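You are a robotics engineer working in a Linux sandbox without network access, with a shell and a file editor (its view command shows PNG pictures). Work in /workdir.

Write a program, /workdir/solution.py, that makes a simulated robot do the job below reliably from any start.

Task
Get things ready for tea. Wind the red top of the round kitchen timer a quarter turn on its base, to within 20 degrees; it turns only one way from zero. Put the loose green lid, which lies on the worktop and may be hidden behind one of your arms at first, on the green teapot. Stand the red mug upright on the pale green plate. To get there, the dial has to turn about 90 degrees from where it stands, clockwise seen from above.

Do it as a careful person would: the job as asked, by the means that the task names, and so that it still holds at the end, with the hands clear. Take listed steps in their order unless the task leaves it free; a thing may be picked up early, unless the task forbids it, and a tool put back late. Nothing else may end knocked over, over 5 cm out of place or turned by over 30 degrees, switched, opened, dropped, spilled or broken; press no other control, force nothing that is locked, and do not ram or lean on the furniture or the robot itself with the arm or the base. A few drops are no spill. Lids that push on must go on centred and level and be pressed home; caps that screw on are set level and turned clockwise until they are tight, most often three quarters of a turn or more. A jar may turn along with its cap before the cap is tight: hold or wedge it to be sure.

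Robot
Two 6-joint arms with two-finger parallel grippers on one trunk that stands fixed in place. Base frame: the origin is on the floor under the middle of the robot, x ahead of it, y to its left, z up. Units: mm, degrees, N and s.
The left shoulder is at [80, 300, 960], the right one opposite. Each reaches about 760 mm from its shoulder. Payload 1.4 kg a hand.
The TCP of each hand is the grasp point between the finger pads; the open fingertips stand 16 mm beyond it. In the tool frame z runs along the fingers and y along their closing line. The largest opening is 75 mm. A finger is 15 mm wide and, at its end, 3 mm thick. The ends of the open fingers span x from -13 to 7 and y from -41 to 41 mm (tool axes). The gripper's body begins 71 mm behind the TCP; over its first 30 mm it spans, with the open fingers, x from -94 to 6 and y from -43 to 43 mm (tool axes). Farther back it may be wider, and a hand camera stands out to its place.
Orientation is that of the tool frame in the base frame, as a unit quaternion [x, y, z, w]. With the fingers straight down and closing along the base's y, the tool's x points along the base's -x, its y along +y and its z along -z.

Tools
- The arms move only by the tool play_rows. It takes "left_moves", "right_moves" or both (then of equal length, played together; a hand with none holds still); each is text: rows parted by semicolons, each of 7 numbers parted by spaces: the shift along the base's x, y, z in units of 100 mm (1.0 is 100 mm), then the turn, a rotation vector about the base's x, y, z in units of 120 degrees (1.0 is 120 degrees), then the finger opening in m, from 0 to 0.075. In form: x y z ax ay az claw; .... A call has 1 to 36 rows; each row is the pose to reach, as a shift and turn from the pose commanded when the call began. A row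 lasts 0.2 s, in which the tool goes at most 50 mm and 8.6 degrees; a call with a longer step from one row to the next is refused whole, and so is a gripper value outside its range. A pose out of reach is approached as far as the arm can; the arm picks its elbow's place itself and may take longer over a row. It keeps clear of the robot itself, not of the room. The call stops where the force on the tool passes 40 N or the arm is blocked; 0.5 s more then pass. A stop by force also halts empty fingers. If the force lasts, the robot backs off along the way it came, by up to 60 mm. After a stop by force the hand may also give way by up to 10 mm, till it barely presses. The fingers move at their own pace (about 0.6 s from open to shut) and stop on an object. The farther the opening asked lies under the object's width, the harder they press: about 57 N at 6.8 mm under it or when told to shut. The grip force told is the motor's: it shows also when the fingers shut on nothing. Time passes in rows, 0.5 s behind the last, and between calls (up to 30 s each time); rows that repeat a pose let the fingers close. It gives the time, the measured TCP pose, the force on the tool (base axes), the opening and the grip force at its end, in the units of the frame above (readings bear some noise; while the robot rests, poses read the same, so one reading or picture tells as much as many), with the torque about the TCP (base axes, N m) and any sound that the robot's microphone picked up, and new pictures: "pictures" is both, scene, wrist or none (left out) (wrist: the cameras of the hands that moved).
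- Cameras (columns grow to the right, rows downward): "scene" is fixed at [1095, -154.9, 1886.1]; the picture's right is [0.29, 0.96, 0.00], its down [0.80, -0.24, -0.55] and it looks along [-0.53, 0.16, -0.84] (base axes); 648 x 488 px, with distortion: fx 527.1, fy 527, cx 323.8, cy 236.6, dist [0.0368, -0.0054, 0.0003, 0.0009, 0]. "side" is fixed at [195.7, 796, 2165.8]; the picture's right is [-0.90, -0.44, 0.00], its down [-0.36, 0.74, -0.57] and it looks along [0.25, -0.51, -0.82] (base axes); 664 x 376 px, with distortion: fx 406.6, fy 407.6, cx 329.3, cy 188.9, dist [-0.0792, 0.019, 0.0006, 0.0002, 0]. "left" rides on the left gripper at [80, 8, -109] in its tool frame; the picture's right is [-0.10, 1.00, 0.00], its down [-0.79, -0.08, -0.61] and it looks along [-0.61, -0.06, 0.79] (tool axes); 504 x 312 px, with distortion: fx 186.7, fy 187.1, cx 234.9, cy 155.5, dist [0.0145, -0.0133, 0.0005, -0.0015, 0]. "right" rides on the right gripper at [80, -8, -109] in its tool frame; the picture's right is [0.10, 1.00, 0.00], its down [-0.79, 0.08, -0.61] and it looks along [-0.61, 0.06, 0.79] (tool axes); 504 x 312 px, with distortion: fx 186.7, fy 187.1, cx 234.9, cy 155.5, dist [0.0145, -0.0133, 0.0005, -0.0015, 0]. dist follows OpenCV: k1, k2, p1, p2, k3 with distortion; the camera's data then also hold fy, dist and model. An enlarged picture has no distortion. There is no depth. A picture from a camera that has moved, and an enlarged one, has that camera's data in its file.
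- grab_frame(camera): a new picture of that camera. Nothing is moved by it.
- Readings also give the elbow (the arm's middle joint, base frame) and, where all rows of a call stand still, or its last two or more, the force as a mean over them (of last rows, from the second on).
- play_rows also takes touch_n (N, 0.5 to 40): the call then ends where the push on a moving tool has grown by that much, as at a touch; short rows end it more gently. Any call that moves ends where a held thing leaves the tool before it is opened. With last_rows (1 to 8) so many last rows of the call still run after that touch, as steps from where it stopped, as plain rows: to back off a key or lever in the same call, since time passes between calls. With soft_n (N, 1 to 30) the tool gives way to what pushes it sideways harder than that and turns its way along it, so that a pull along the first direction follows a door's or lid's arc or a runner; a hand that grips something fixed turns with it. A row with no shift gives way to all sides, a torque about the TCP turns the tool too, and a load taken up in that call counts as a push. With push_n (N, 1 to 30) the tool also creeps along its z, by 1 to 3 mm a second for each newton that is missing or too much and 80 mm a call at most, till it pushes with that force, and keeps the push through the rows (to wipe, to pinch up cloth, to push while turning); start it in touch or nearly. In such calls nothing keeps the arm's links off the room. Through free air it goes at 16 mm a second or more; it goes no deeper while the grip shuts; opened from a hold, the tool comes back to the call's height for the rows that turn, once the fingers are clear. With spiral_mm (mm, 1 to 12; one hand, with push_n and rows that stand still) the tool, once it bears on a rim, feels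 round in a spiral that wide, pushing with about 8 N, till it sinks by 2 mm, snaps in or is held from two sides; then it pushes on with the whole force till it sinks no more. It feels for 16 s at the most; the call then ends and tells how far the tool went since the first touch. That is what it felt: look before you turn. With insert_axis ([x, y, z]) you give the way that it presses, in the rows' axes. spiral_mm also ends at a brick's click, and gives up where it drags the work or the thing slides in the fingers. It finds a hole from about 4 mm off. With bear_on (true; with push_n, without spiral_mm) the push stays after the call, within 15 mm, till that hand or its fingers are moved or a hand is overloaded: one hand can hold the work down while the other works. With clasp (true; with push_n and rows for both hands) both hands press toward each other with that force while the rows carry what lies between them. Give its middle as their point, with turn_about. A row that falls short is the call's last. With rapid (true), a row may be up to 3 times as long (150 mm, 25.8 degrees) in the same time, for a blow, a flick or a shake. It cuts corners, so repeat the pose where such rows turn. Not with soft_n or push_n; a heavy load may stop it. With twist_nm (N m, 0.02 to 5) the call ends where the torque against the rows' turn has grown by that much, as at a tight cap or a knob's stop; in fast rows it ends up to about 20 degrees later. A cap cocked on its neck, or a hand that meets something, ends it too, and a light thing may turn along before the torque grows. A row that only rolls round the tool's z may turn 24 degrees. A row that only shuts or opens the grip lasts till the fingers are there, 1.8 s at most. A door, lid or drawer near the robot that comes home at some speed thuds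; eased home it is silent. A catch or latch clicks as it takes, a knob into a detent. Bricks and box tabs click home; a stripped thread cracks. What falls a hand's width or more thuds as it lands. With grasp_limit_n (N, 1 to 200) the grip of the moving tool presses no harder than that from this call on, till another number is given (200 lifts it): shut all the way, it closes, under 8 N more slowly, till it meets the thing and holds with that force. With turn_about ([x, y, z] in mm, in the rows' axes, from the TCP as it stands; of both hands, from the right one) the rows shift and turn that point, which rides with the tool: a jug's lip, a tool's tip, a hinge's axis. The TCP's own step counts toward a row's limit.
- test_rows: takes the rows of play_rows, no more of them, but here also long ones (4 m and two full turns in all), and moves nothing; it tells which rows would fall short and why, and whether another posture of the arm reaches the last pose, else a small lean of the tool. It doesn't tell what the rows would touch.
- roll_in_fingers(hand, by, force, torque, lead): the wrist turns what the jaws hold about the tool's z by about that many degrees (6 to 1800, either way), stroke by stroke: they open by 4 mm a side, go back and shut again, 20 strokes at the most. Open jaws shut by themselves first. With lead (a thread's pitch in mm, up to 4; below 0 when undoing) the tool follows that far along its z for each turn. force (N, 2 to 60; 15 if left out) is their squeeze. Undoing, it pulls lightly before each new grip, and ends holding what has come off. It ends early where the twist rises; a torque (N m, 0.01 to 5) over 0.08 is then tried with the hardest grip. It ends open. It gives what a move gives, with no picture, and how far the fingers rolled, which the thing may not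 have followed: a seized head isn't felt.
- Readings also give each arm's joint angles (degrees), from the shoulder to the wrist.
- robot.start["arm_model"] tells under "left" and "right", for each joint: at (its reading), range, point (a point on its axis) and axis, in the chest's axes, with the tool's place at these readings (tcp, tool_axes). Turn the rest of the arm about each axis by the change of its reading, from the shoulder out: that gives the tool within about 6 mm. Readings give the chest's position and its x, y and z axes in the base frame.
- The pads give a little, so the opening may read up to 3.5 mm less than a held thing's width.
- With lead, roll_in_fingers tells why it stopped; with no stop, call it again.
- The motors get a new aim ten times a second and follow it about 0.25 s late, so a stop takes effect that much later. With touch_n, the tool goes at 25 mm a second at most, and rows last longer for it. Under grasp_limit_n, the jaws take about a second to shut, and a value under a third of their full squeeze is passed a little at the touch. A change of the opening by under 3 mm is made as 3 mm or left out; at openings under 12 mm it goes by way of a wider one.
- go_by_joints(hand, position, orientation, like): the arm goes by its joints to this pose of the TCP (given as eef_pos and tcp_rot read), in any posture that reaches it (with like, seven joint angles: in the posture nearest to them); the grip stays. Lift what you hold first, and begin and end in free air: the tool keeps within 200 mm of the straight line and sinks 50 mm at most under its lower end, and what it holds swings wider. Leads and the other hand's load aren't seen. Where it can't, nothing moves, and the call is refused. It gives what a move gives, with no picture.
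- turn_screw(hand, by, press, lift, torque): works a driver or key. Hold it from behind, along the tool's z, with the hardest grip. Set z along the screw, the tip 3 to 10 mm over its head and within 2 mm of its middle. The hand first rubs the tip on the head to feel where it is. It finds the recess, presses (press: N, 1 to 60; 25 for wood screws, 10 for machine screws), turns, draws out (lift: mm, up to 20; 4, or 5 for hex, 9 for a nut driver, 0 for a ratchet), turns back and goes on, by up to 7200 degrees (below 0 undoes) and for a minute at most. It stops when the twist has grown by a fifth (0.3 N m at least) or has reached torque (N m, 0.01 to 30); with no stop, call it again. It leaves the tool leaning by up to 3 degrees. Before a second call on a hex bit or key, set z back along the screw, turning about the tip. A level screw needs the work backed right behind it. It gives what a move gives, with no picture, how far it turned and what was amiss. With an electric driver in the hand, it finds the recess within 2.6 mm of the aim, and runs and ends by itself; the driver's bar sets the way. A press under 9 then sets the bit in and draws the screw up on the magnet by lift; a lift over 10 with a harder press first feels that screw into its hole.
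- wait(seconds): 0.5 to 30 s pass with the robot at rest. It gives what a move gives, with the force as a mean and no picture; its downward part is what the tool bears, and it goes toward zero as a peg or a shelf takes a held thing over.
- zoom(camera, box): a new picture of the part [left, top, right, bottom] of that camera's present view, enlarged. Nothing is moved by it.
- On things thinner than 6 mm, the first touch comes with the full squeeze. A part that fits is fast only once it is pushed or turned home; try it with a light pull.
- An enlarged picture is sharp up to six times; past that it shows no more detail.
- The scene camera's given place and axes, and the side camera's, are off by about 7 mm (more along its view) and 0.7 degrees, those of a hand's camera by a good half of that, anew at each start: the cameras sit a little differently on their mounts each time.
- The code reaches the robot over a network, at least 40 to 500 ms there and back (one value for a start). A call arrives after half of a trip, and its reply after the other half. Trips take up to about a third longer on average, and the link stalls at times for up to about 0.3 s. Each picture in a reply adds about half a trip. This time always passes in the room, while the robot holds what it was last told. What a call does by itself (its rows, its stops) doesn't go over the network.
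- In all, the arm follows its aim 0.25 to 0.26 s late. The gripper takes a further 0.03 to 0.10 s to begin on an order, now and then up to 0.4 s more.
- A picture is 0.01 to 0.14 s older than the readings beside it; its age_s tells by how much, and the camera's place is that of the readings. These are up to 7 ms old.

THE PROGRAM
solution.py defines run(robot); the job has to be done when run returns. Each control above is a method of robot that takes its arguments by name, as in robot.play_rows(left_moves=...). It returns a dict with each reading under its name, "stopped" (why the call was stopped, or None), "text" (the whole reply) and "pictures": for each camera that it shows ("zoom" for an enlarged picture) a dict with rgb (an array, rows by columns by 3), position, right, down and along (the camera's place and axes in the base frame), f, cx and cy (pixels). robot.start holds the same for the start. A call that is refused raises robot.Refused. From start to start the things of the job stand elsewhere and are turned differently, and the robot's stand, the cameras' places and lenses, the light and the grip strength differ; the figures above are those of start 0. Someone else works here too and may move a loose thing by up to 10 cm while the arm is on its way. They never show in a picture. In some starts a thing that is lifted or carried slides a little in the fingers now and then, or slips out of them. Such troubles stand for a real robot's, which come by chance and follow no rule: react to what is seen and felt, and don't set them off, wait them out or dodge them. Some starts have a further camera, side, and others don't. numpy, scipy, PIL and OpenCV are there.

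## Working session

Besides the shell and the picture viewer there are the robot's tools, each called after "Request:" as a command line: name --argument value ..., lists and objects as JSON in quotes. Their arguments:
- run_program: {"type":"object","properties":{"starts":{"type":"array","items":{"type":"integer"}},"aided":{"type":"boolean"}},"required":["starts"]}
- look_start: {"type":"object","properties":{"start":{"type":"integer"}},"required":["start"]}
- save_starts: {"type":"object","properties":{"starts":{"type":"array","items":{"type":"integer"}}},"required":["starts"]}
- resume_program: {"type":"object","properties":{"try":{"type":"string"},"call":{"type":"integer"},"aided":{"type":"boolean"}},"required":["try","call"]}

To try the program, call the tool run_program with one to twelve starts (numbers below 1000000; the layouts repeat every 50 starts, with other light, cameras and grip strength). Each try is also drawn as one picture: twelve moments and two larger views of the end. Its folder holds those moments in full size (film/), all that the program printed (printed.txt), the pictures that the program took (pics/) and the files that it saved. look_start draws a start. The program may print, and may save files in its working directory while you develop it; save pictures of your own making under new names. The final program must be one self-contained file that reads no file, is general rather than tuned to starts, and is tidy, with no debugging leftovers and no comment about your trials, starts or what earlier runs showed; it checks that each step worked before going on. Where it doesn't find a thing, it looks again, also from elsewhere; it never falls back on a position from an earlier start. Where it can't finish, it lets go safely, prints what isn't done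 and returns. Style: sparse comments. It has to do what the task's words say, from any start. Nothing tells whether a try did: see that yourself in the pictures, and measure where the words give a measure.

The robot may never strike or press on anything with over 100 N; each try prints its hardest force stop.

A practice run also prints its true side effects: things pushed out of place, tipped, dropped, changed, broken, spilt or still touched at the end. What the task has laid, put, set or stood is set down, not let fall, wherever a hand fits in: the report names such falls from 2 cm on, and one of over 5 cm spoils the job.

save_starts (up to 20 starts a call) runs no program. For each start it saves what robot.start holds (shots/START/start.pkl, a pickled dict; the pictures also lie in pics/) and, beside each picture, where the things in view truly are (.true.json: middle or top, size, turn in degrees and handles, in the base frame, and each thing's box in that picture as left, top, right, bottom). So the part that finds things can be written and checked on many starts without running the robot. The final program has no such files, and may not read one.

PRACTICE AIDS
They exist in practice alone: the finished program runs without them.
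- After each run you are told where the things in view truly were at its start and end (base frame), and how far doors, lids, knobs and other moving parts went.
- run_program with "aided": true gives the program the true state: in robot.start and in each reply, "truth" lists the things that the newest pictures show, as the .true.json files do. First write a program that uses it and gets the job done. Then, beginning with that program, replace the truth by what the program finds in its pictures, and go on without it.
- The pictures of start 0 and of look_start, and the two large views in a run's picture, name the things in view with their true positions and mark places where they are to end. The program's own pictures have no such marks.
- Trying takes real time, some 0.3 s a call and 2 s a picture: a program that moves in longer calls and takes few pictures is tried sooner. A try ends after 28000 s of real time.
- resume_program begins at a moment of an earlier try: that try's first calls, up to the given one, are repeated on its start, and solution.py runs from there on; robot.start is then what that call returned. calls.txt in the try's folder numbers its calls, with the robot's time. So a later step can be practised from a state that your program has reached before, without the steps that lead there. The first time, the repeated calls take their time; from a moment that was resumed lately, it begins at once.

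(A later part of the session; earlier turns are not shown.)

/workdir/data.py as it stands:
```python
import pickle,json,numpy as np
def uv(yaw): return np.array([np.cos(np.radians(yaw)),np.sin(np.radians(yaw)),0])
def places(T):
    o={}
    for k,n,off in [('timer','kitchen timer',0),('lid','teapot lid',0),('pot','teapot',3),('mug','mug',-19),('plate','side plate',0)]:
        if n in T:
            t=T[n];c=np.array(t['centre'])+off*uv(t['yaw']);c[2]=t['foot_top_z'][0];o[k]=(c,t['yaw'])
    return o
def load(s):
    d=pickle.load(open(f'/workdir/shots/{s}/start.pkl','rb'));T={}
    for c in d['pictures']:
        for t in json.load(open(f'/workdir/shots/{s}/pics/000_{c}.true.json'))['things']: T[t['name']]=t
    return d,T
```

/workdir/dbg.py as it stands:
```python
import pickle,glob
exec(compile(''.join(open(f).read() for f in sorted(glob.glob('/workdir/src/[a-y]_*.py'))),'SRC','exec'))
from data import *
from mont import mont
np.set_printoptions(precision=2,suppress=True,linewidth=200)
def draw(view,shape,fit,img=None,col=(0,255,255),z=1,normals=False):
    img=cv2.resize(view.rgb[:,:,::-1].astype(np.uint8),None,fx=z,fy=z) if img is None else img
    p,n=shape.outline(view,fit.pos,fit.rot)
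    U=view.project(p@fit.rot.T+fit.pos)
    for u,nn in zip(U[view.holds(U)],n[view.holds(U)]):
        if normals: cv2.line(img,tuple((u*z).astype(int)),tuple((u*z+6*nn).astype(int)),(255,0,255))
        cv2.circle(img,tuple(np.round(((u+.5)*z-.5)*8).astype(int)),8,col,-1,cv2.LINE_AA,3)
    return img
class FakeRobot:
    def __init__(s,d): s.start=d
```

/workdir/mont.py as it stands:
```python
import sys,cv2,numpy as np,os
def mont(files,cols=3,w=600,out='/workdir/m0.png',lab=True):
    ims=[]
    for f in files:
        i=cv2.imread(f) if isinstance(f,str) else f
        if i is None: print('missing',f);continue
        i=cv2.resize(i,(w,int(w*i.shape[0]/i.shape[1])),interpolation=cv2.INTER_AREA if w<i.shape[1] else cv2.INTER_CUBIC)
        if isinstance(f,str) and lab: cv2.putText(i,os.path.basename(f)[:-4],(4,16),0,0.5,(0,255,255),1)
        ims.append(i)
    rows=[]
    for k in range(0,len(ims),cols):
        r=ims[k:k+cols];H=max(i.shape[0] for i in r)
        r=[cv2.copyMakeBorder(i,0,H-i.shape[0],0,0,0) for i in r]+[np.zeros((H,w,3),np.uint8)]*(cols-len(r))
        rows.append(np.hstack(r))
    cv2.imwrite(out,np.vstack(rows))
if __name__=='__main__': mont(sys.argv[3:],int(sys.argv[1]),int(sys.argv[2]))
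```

```bash
cd /workdir && cut -c1-200 runs/020_start27/trace.txt | sed -n '5,150p' | grep -v 'far off'
```

```text
  6   6.9 mount right True [1.7 0.3 3. ]
  8   6.9 confirm scene pot [ 670.5 -143.1  900. ] (array([12.1,  5.9,  0.5]), np.float64(255.0), np.float64(0.42)) | true [ 641.1 -163.9  899.5] yaw -107.0 tilt 0
  9   6.9 confirm scene mug [685. 130. 900.] (array([16.6, 14.2,  0.5]), np.float64(100.0), np.float64(0.47)) | true [668.6 116.2 899.5] yaw 98.0 tilt 0
 10   6.9 confirm scene plate [668.9 471.1 900. ] (array([20.2, 26.7,  0. ]), np.float64(0.0), np.float64(0.0)) | true [647. 449. 900.] yaw -25.0 tilt 0
 11   6.9 confirm scene lid [ 725. -400.  900.] (array([9.7, 2.9, 0. ]), np.float64(0.0), np.float64(0.0)) | true [ 714. -403.  900.] yaw -101.0 tilt 0
 12   6.9 confirm scene timer [580. 155. 900.] (array([15.3, 15.1,  0. ]), np.float64(0.0), np.float64(0.0)) | true [560. 136. 900.] yaw -20.0 tilt 0
 12   6.9 plan_stroke ['left', 46.0, 38.9, 51.5]
 13  15.8   play l 14 by [ 241.  -175.7 -110.3] err [0.  0.4 0.2] q [ 29.  45.  41.  73. 132.  60.] F [ 7.  -4.7  3.3]  
 15  15.8   see timer wrist off [ -6.8 -39.5  19.2] tilt [-6.  -6.3] sup 0.96 score 0.82 
 17  17.7   see timer wrist off [ 0.2  0.  -0.1] tilt [-6.  -6.3] sup 0.93 score 0.80 
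 18  19.3   play l 3 by [19.8 -4.2 -3.9] err [ 0.3 -0.5 -2.9] q [ 28.  44.  45.  66. 130.  63.] F [ 7.9 -5.8  2.8]  
 19  19.3   see timer wrist off [1.6 4.5 1.7] tilt [-0.7 -1.5] sup 0.94 score 0.86 
 20  22.8   play l 2 by [-0.3  5.6  4.6] err [ 0.2 -0.8  1.1] q [ 28.  42.  48.  64. 130.  63.] F [ 7.2 -5.4  3.6] W 
 21  22.8   see timer wrist off [-0.5 -0.5 -0.8] tilt [-0.2 -0.9] sup 0.93 score 0.83 
 22  27.0   play l 6 by [ -1.7   0.5 -35.9] err [-1.2  0.1 -0.2] q [ 28.  39.  60.  54. 130.  63.] F [ 2.5 -0.8  0.5] W 
 23  27.0   see timer wrist off [-2.6  1.1 -1.2] tilt [ 0.2 -1.1] sup 0.96 score 0.81 
 24  27.0 DIAL 0.0 zero 248 marks [0.8 0.9 0. ] | true 0.0 base -20.0
 25  29.5   grip 0.0 -> 60.8 17.0
 26  37.0   play l 34 by [-0.  0. -0.] err [1.6 4.5 6.5] q [20. 22. 90. 18. 96. 10.] F [ 2.5 -1.2  3.5]  
 27  38.0   grip 75.0 -> 75.0 0.0
 28  39.5   play l 4 by [-0.  0. 36.] err [ 0.2 -0.3 -4.6] q [20. 21. 84. 25. 95. 10.] F [-0.4  0.8 -2.5]  
 29  39.5   see timer wrist off [8.5 6.4 8. ] tilt [ 0.8 -4.4] sup 0.98 score 0.72 
 31  41.0   see timer wrist off [-0.5 -0.1 -0. ] tilt [ 0.8 -4. ] sup 0.96 score 0.72 
 32  41.0 DIAL 52.0 zero 196 marks [0.] | true 50.7 base -20.0
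 32  41.0 plan_stroke ['left', 46.0, 48.9, 51.0]
 33  47.7   play l 19 by [-39.5 -41.2   2.8] err [ 21.8 -14.8   2.6] q [ 35.  47.  38.  75. 134.  85.] F [ 1.5  2.  -2.1]  
 35  47.7   see timer wrist off [  1.5 -11.6  -2.6] tilt [0.1 1.1] sup 1.00 score 0.96 
 37  49.7   see timer wrist off [0.2 0.  0.1] tilt [0.1 1.1] sup 1.00 score 0.96 
      !! 38 play_rows stopped in row 12 (left hand): the force on the tool passed its limit at 40 N (the readings are from after the stop); the commanded pose is now the measured one {}
 38  53.0 RECOVER Trouble the left arm stopped: stopped in row 12 (left hand): the force on the tool passed its limit at 40 N (the readings are from after the stop); the commanded pose is now the meas
      !! 39 play_rows stopped in row 8 (left hand): the force on the tool passed its limit at 40 N (the readings are from after the stop); the commanded pose is now the measured one {}
 39  55.1 RECOVER Trouble the left arm stopped: stopped in row 8 (left hand): the force on the tool passed its limit at 40 N (the readings are from after the stop); the commanded pose is now the measu
      !! 40 play_rows stopped in row 9 (left hand): the force on the tool passed its limit at 40 N (the readings are from after the stop); the commanded pose is now the measured one {}
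 40  57.4 RECOVER Trouble the left arm stopped: stopped in row 9 (left hand): the force on the tool passed its limit at 40 N (the readings are from after the stop); the commanded pose is now the measu
      !! 41 play_rows stopped in row 8 (left hand): the force on the tool passed its limit at 40 N (the readings are from after the stop); the commanded pose is now the measured one {}
 41  59.5 plan_take ['right', 54.0, -8.6, 0.0]
 42  60.8   grip 44.0 -> 44.0 0.1
 43  68.5   play l 16 by [-303.2  163.9   87.5] err [-4.1  0.5 11.3] q [  9. -47. 111.  54.  95.   9.] F [ 0.3 -0.2  0.9]  
 44  73.1   play r 15 by [ 391.1  -95.2 -124.3] err [-1.7  1.3  4.9] q [-9. 48. 48. 30. 90. -0.] F [-0.6  0.  -0.2]  
 46  73.1 confirm scene pot [704.1 -91.8 900. ] None | true [ 641.1 -163.9  899.5] yaw -107.0 tilt 0
 47  73.1   see lid wrist off [-8.1 -2.4 -2.1] tilt [ 0.8 -0.9] sup 0.80 score 0.86 
 49  75.4   see lid wrist off [-0.6  0.   0.3] tilt [ 0.7 -0.8] sup 0.75 score 0.86 
 50  78.1   play r 3 by [ 22.6  -7.9 -26.4] err [-1.4  1.5  0.6] q [-9. 56. 39. 31. 89.  0.] F [-9.7  2.4 -2.1]  
 51  78.1   see lid wrist off [-0.  -1.1  0.2] tilt [ 0.3 -0.7] sup 0.61 score 0.85 
 52  82.6   play r 5 by [  0.9  -2.8 -32.3] err [-1.5  1.4  1.3] q [-9. 54. 49. 22. 89.  0.] F [ 3.7 -1.5  0.8] W 
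 53  85.6   play r 2 by [ 1.5 -1.4 -1.3] err [-1.5  0.3 -3.3] q [-9. 54. 50. 21. 89.  0.] F [-2.1 -0.1 -0.6] W 
 54  88.7   play r 2 by [ 1.5 -0.3  3.3] err [-1.8 -0.3  1.5] q [-9. 54. 50. 22. 89.  0.] F [ 1.8 -0.1  0.5] W 
 55  88.7   see lid wrist off [-0.6  1.1  1.1] tilt [ 0.  -0.2] sup 0.57 score 0.65 
 56  91.3   grip 0.0 -> 19.0 28.6
 57  93.2   play r 5 by [-0.  0. 30.] err [-1.4  0.1 -4.9] q [-9. 54. 44. 27. 89.  0.] F [-5.2  0.8 -1.8]  0.8
 58  93.2   see lifted wrist off [-0.5 -0.7  0.7] tilt [0.6 1.2] sup 0.76 score 0.66 
 58  93.2   hold [28.8  0.4 26.4] tilt 1.3 to seat [  68.6 -242.7  -83.2] | true [  70.9 -240.1  -83.5] 1
 58  93.2 plan_put [13.5, 0.0]
      !! 59 play_rows stopped in row 10 (right hand): the held thing left the tool; the commanded pose is now the measured one {'heard': 'thud'}
 59  97.0 RECOVER Trouble the right arm stopped: stopped in row 10 (right hand): the held thing left the tool; the commanded pose is now the measured one
 60  98.1   grip 44.0 -> 44.2 0.1
 61 102.3   play r 13 by [-357.6   29.4   25.1] err [ 0.8 -0.2  1.9] q [ -1. -42. 114.  52.  89.   0.] F [-0.8 -0.3 -0.3]  
 63 102.3 confirm scene lid [ 655. -375.  900.] (array([9.4, 3.6, 0. ]), np.float64(0.0), np.float64(0.0)) | true [ 646. -381.  900.] yaw -105.0 tilt 0
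 63 102.3 plan_take ['right', 52.0, -7.4, 0.0]
 64 107.1   play r 13 by [ 320.7  -72.8 -126. ] err [-1.1  2.3  0.9] q [-8. 27. 82. 19. 90.  0.] F [-1.6  0.1  0. ]  
 66 107.1   see lid wrist off [ 1.3 -0.9 -2.2] tilt [-0.1 -0.3] sup 0.78 score 0.88 
 67 109.3   play r 4 by [ 32.   -7.  -23.1] err [ 0.4  2.2 -0.4] q [-8. 35. 74. 18. 90.  0.] F [-5.8  0.9 -1. ]  
 68 109.3   see lid wrist off [ 0.1 -0.5  0.2] tilt [-0.1 -0.2] sup 0.69 score 0.85 
 69 113.4   play r 5 by [ -0.4  -2.6 -31.4] err [0.3 0.5 0.6] q [-8. 37. 79. 12. 89.  0.] F [ 3.2 -0.1 -0.9] W 
 70 113.4   see lid wrist off [0.4 0.9 1. ] tilt [ 0.1 -0.2] sup 0.52 score 0.68 
 71 113.4   see lid wrist off [1.3 0.8 0.2] tilt [ 0.2 -0.5] sup 0.67 score 0.64 WIDE
 72 116.1   grip 0.0 -> 18.8 27.8
      !! 73 play_rows stopped in row 5 (right hand): the held thing left the tool; the commanded pose is now the measured one {}
 73 118.4 RECOVER Trouble the right arm stopped: stopped in row 5 (right hand): the held thing left the tool; the commanded pose is now the measured one
 74 119.6   grip 44.0 -> 43.7 0.0
 75 123.5   play r 16 by [-354.2   76.9  141.1] err [ 0.1 -0.   2.7] q [ -2. -42. 115.  52.  89.  -0.] F [ 0.4 -1.3  1.9]  
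 77 123.5 confirm scene lid [ 655. -375.  900.] (array([9.2, 3.8, 0. ]), np.float64(0.0), np.float64(0.0)) | true [ 646. -381.  900.] yaw -110.0 tilt 0
 78 128.4   play r 13 by [ 321.1  -72.8 -126.8] err [0.3 2.6 1.7] q [-8. 28. 81. 19. 90.  0.] F [-1.8  0.   0.1]  
 80 128.4   see lid wrist off [-0.5 -0.4 -0.7] tilt [ 0.1 -0.2] sup 0.79 score 0.87 
 81 130.5   play r 3 by [ 28.9  -6.9 -22.4] err [-0.5  1.3 -0.5] q [-8. 35. 75. 18. 89.  0.] F [-7.4  2.6 -1.3]  
 82 130.5   see lid wrist off [-0.2 -0.7  0.6] tilt [-0.1 -0.4] sup 0.71 score 0.86 
 83 134.6   play r 5 by [  0.1  -2.  -30.9] err [-0.6  0.4 -2.1] q [-8. 37. 80. 11. 90.  1.] F [-1.2  0.4 -1. ] W 
 84 137.6   play r 2 by [ 0.6 -0.4  2.1] err [-0.9  0.4 -0.2] q [-8. 36. 80. 11. 89.  0.] F [-1.4  1.1 -0.3] W 
 85 137.6   see lid wrist off [-0.5  1.2  1.1] tilt [0.4 0.1] sup 0.61 score 0.67 
 86 139.9   grip 0.0 -> 18.8 26.5
 87 141.6   play r 5 by [-0.  0. 30.] err [-0.1  0.3 -1.4] q [-8. 35. 75. 17. 89.  0.] F [-3.2  0.8 -3.4]  0.8
 88 141.6   see lifted wrist off [-0.6 -0.4  0.4] tilt [0.2 1.4] sup 0.75 score 0.67 
 88 141.6   hold [29.5  0.3 25.7] tilt 1.4 to seat [   1.2 -219.4  -80. ] | true [   4.9 -217.1  -80.5] 0
 88 141.6 plan_put [13.5, 0.0]
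 89 147.5   play r 21 by [ -2.  218.3 107.9] err [ 0.4 -1.1  1.9] q [13. 40. 42. 43. 90.  1.] F [-5.6 -0.8 -3.3]  0.8
 91 147.5   see lifted wrist off [-0.6  0.3  0. ] tilt [ 0.1 -0.1] sup 0.70 score 0.54 
 91 147.5   hold [29.8  0.7 25.2] tilt 0.3 to seat [-0.1 -0.7 30. ] | true [ 3.9  1.9 29.5] 2
 92 147.5   see pot wrist off [-4.5 -1.2 -0.9] tilt [0.3 0.6] sup 0.67 score 0.79 
 92 147.5   look: to seat [ 3.2  1.4 31.1] | true [ 3.9  1.9 29.5] 2 sup 0.95
 93 152.3   play r 3 by [-2.8 -1.2 -9. ] err [-0.9 -0.  -0.4] q [13. 38. 47. 40. 90.  0.] F [-4.5 -1.1 -2.1] W 0.8
 94 152.3   see lifted wrist off [ 0.3 -0.4 -0.2] tilt [-0.1  0.1] sup 0.75 score 0.60 
 94 152.3   hold [29.9  0.2 25.5] tilt 0.2 to seat [-0.6 -0.5 21.4] | true [-0.1  0.9 20.5] 1
 95 152.3   see pot wrist off [-1.4 -0.7  0.3] tilt [0.  0.7] sup 0.56 score 0.61 
 95 152.3   look: to seat [-0.8  0.2 21.3] | true [-0.1  0.9 20.5] 1 sup 0.96
 96 155.7   play r 7 by [  0.9  -0.3 -31.3] err [ 0.7  0.5 11.2] q [13. 35. 59. 30. 90.  1.] F [-6.4 -1.7 -1.6]  0.8
 97 156.8   play r 2 by [0. 0. 0.] err [-0.  -0.8  0.5] q [13. 35. 59. 30. 90.  1.] F [ 0.   0.  -0.1]  
 98 157.8   grip 44.0 -> 43.7 0.0
 99 159.7   play r 4 by [-0. -0. 32.] err [-0.5 -0.6 -0.3] q [13. 38. 47. 40. 90.  1.] F [-7.9 -1.8 -3.8]  
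100 159.7   see lid wrist off [2.7 0.4 0. ] tilt [ 0.4 -0.5] sup 0.59 score 0.43 
100 159.7 plan_take ['left', 54.0, -55.2, -1.0]
101 162.9   grip 44.0 -> 44.0 0.1
102 168.0   play r 16 by [-350.6 -140.3   33.4] err [0.4 0.3 2.7] q [ -3. -43. 114.  53.  87.  -1.] F [-0.6  2.7  0. ]  
103 172.2   play l 13 by [ 311.3 -119.5  -95.9] err [-5.6 -0.2 10.2] q [  8.  38.  45.  57.  57. -33.] F [-9.9 -0.4 -5.1]  
105 172.2 confirm scene pot [ 665.8 -145.3  900. ] (array([12.4,  6.4,  0.5]), np.float64(255.0), np.float64(0.42)) | true [ 641.1 -163.9  899.5] yaw -107.0 tilt 0
106 172.2   see mug wrist off [ 7.8 15.1  7. ] tilt [-1.3 -3.3] sup 0.83 score 0.84 
108 174.4   see mug wrist off [ 0.   0.2 -0.2] tilt [-1.1 -3.1] sup 0.79 score 0.84 
      !! 109 play_rows stopped in row 12 (left hand): the force on the tool passed its limit at 40 N (the readings are from after the stop); the commanded pose is now the measured one {}
109 177.9 RECOVER Trouble the left arm stopped: stopped in row 12 (left hand): the force on the tool passed its limit at 40 N (the readings are from after the stop); the commanded pose is now the meas
      !! 110 play_rows stopped in row 5 (left hand): the force on the tool passed its limit at 40 N (the readings are from after the stop); the commanded pose is now the measured one {}
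110 179.4 RECOVER Trouble the left arm stopped: stopped in row 5 (left hand): the force on the tool passed its limit at 40 N (the readings are from after the stop); the commanded pose is now the measu
111 186.9   play l 16 by [-344.4  183.4   66.3] err [-2.4  0.1 20.2] q [  7. -48. 110.  53.  96.   4.] F [ 0.2  0.5 -0.1]  
113 186.9 confirm scene pot [ 665.8 -145.3  900. ] (array([12.4,  6.5,  0.5]), np.float64(255.0), np.float64(0.42)) | true [ 641.1 -163.9  899.5] yaw -107.0 tilt 0
113 186.9 plan_take ['left', 48.0, -30.2, -1.0]
114 191.4   play l 13 by [ 295.8 -157.1 -108.6] err [-0.7  1.2 24.9] q [16. 20. 73. 29. 79. -9.] F [-1.3  0.8  0.2]  
116 191.4 confirm scene pot [ 665.8 -145.3  900. ] (array([12.4,  6.4,  0.5]), np.float64(255.0), np.float64(0.42)) | true [ 641.1 -163.9  899.5] yaw -107.0 tilt 0
117 191.4   see mug wrist off [-6.1 -3.8 -1.4] tilt [-0.2 -1. ] sup 0.72 score 0.74 
118 197.9   play l 6 by [ 71.5 -49.6 -26.5] err [ 0.4  1.4 22.8] q [19. 47. 31. 44. 81. -7.] F [-16.6   6.5  -9.7]  
119 197.9   see mug wrist off [24.  -8.  23.3] tilt [-1.2 -2.8] sup 0.73 score 0.80 
121 200.1   see mug wrist off [-9.5  3.7  0.5] tilt [-0.1 -0.3] sup 0.43 score 0.41 
122 200.1   see mug wrist off [ -7.3   3.1 -16.3] tilt [-0.3 -1.6] sup 0.73 score 0.63 WIDE
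124 202.2   see mug wrist off [-1.5  0.2  0.4] tilt [-0.4 -0.9] sup 0.69 score 0.66 
124 202.2 RECOVER Outdated a pose is out of reach
      !! 125 play_rows stopped in row 16 (left hand): the force on the tool passed its limit at 40 N (the readings are from after the stop); the commanded pose is now the measured one {}
125 206.4 RECOVER Trouble the left arm stopped: stopped in row 16 (left hand): the force on the tool passed its limit at 40 N (the readings are from after the stop); the commanded pose is now the meas
      !! 126 play_rows stopped in row 7 (left hand): the force on the tool passed its limit at 40 N (the readings are from after the stop); the commanded pose is now the measured one {}
127 215.7   play l 16 by [-309.8  176.8  101.9] err [-1.6 -0.3  8.8] q [  7. -48. 113.  50.  94.   5.] F [-0.3 -0.6  1.5]  
127 215.7 END timer [561. 135. 900.] yaw -20.0 tilt 0 lid [ 644. -163. 1009.] yaw -90.0 tilt 0 pot [ 641.1 -163.9  899.5] yaw -107.0 tilt 0 mug [668.6 115.2 899.5] yaw 98.0 tilt 0 plate [647. 449. 900
```

View /workdir/runs/020_start27/film.png

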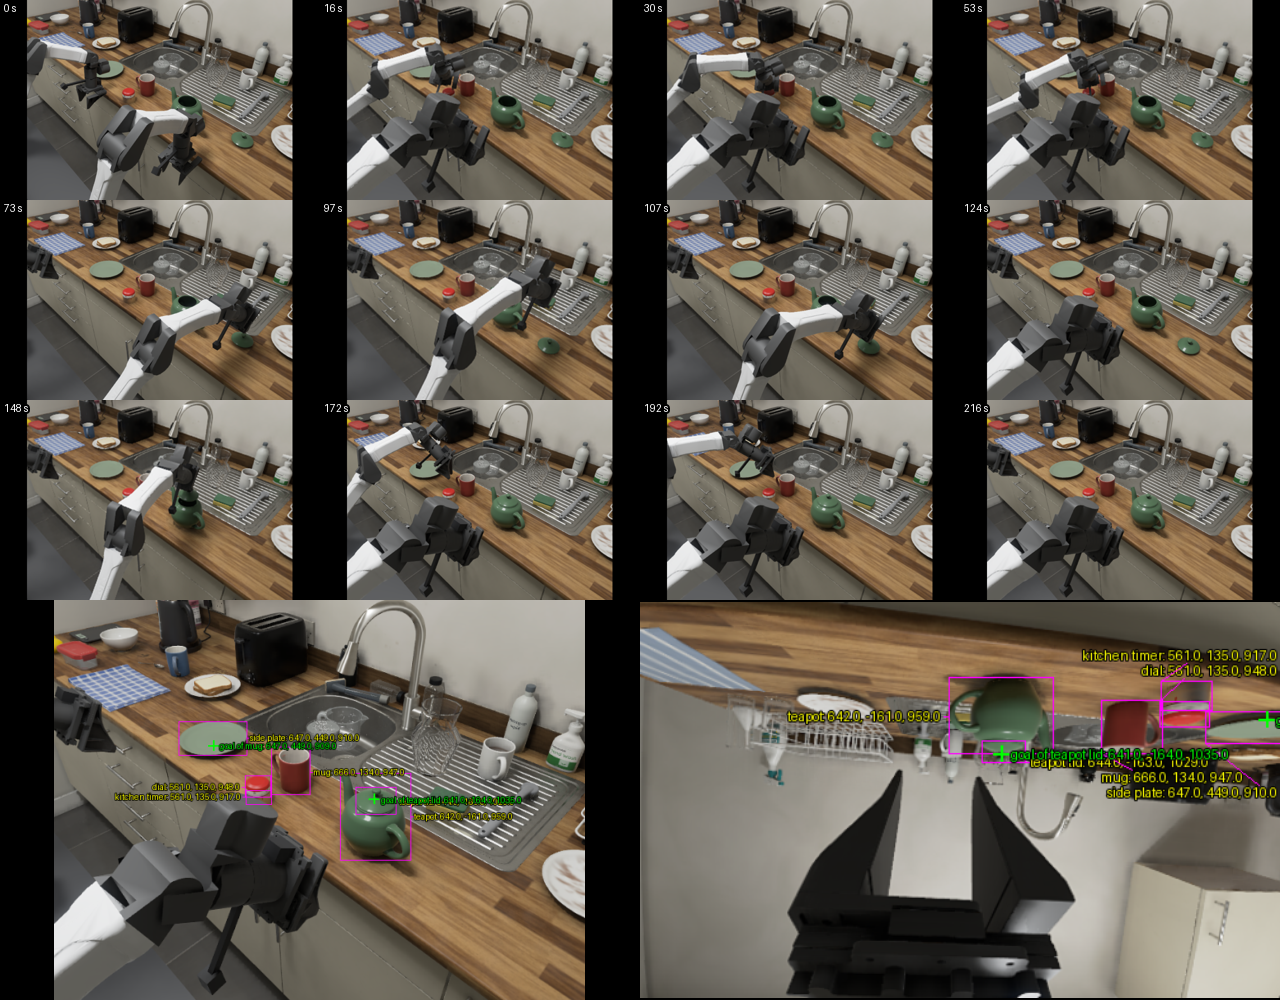

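```bash
cd /workdir && cat > solution.py <<'E'
def run(robot):
    print(robot.start["text"][:1500])
E
python - <<'E'
from dbg import *
np.set_printoptions(precision=1,suppress=True,linewidth=200)
M=pickle.load(open('runs/020_start27/moves.pkl','rb'))
for m in M[7:9]:
    print(m[0],m[1]);print(m[2][::2]);print('aim',m[3],'q',m[4])
E
sed -n 28,42p runs/020_start27/calls.txt
```

```text
left [20.1 21.9 89.9 18.1 94.9  9.9]
[[20.1 21.6 88.6 19.8 94.9  9.9]
 [20.1 21.1 83.7 25.2 94.9  9.9]]
aim [20.1 20.7 82.4 26.5 94.9  9.9] q [20.1 21.2 83.6 25.3 94.8  9.9]
left [20.1 21.3 83.5 25.3 94.8  9.9]
[[ 20.1  18.8  83.5  27.8  94.8   9.9]
 [ 20.1  14.3  83.5  32.3  94.8   9.9]
 [ 22.3  18.1  76.8  39.8 100.6  20.7]
 [ 25.2  23.3  68.   49.7 108.3  35.1]
 [ 28.1  28.4  59.1  59.7 115.9  49.5]
 [ 31.1  33.6  50.2  69.6 123.6  63.8]
 [ 34.   38.7  41.4  79.5 131.3  78.2]
 [ 35.3  41.   37.4  84.  134.7  84.7]
 [ 35.3  46.   37.4  83.  134.7  84.7]
 [ 35.3  47.   37.4  82.8 134.7  84.7]]
aim [ 35.3  47.   37.4  82.8 134.7  84.7] q [ 35.1  46.8  37.9  75.5 134.3  84.5]
28 39.5 s play_rows
29 39.6 s zoom
30 41.0 s wait
31 41.1 s zoom
32 41.3 s zoom
33 47.7 s play_rows
34 47.9 s grab_frame
35 48.3 s zoom
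36 49.7 s wait
37 49.8 s zoom
38 53.0 s play_rows
39 55.1 s play_rows
40 57.4 s play_rows
41 59.5 s play_rows
42 60.8 s play_rows
```

Request:
resume_program --try "020_start27" --call 33 --aided true

```text
start 27: the program ran to its end; ended at 48 s after 0 calls; force stops 0; side effects: none; picture: runs/021_start27/film.png
truly, at the start (base frame, mm): dial middle [560.0, 136.0, 948.0], turned to 0.0 degrees (shut 0.0, open 355.0); teapot lid middle [714.0, -403.0, 920.0], turned -101.0 degrees; teapot middle [642.0, -161.0, 959.0], turned -107.0 degrees; mug middle [666.0, 135.0, 947.0], turned 98.0 degrees; side plate middle [647.0, 449.0, 910.0], turned -25.0 degrees; kitchen timer middle [560.0, 136.0, 917.0], turned -20.0 degrees
truly, at the end (base frame, mm): dial middle [561.0, 135.0, 948.0], turned to 50.1 degrees (shut 0.0, open 355.0); teapot lid middle [714.0, -403.0, 920.0], turned -101.0 degrees; teapot middle [642.0, -161.0, 959.0], turned -107.0 degrees; mug middle [666.0, 135.0, 947.0], turned 98.0 degrees; side plate middle [647.0, 449.0, 910.0], turned -25.0 degrees; kitchen timer middle [561.0, 135.0, 917.0], turned -20.0 degrees
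truly, parts that move: dial turns from 0 (shut) to 355 (open) degrees: 0 at the start, 0 to 51.3 on the way, 50.1 at the end; spray rocker turns from 12 (shut) to 0 (open) degrees: 0 at the start, 0 to 0 on the way, 0 at the end; spray head slides from 0 (shut) to 150 (open) mm: -0 at the start, -0 to -0 on the way, -0 at the end
clock: 47.7
left_eef_pos: [536.6, 68.5, 1011.1]
left_tcp_rot: [-0.44, 0.802, 0.049, 0.402]
left_force: [1.6, 0.8, -2.8]
left_torque: [-0.45, -0.67, -0.04]
left_gripper_width: 75.0
left_finger_force: 0.1
left_joint angles: [35.1, 47.0, 0.0, 37.6, 75.7, 134.4, 84.6]
left_elbow: [233.9, 177.1, 1140.1]
right_eef_pos: [298.8, -300.0, 1115.2]
right_tcp_rot: [-0.001, 0.887, 0.002, 0.462]
right_force: [-0.6, 0.2, 0.7]
right_torque: [-0.01, 0.02, 0.03]
right_gripper_width: 75.0
right_finger_force: 0.0
right_joint angles: [-0.4, -40.3, 0.0, 113.7, 51.5, 89.5, -0.3]
right_elbow: [-91.1, -298.9, 1160.9]
left joints allow a turn about the tool's z of: [10.0, -30.0]
chest position: [0.2, 0.0, 960.0]
chest axes: [[1.0, 0.0, 0.0], [0.0, 1.0, 0.0], [0.0, 0.0, 1.0]]
```

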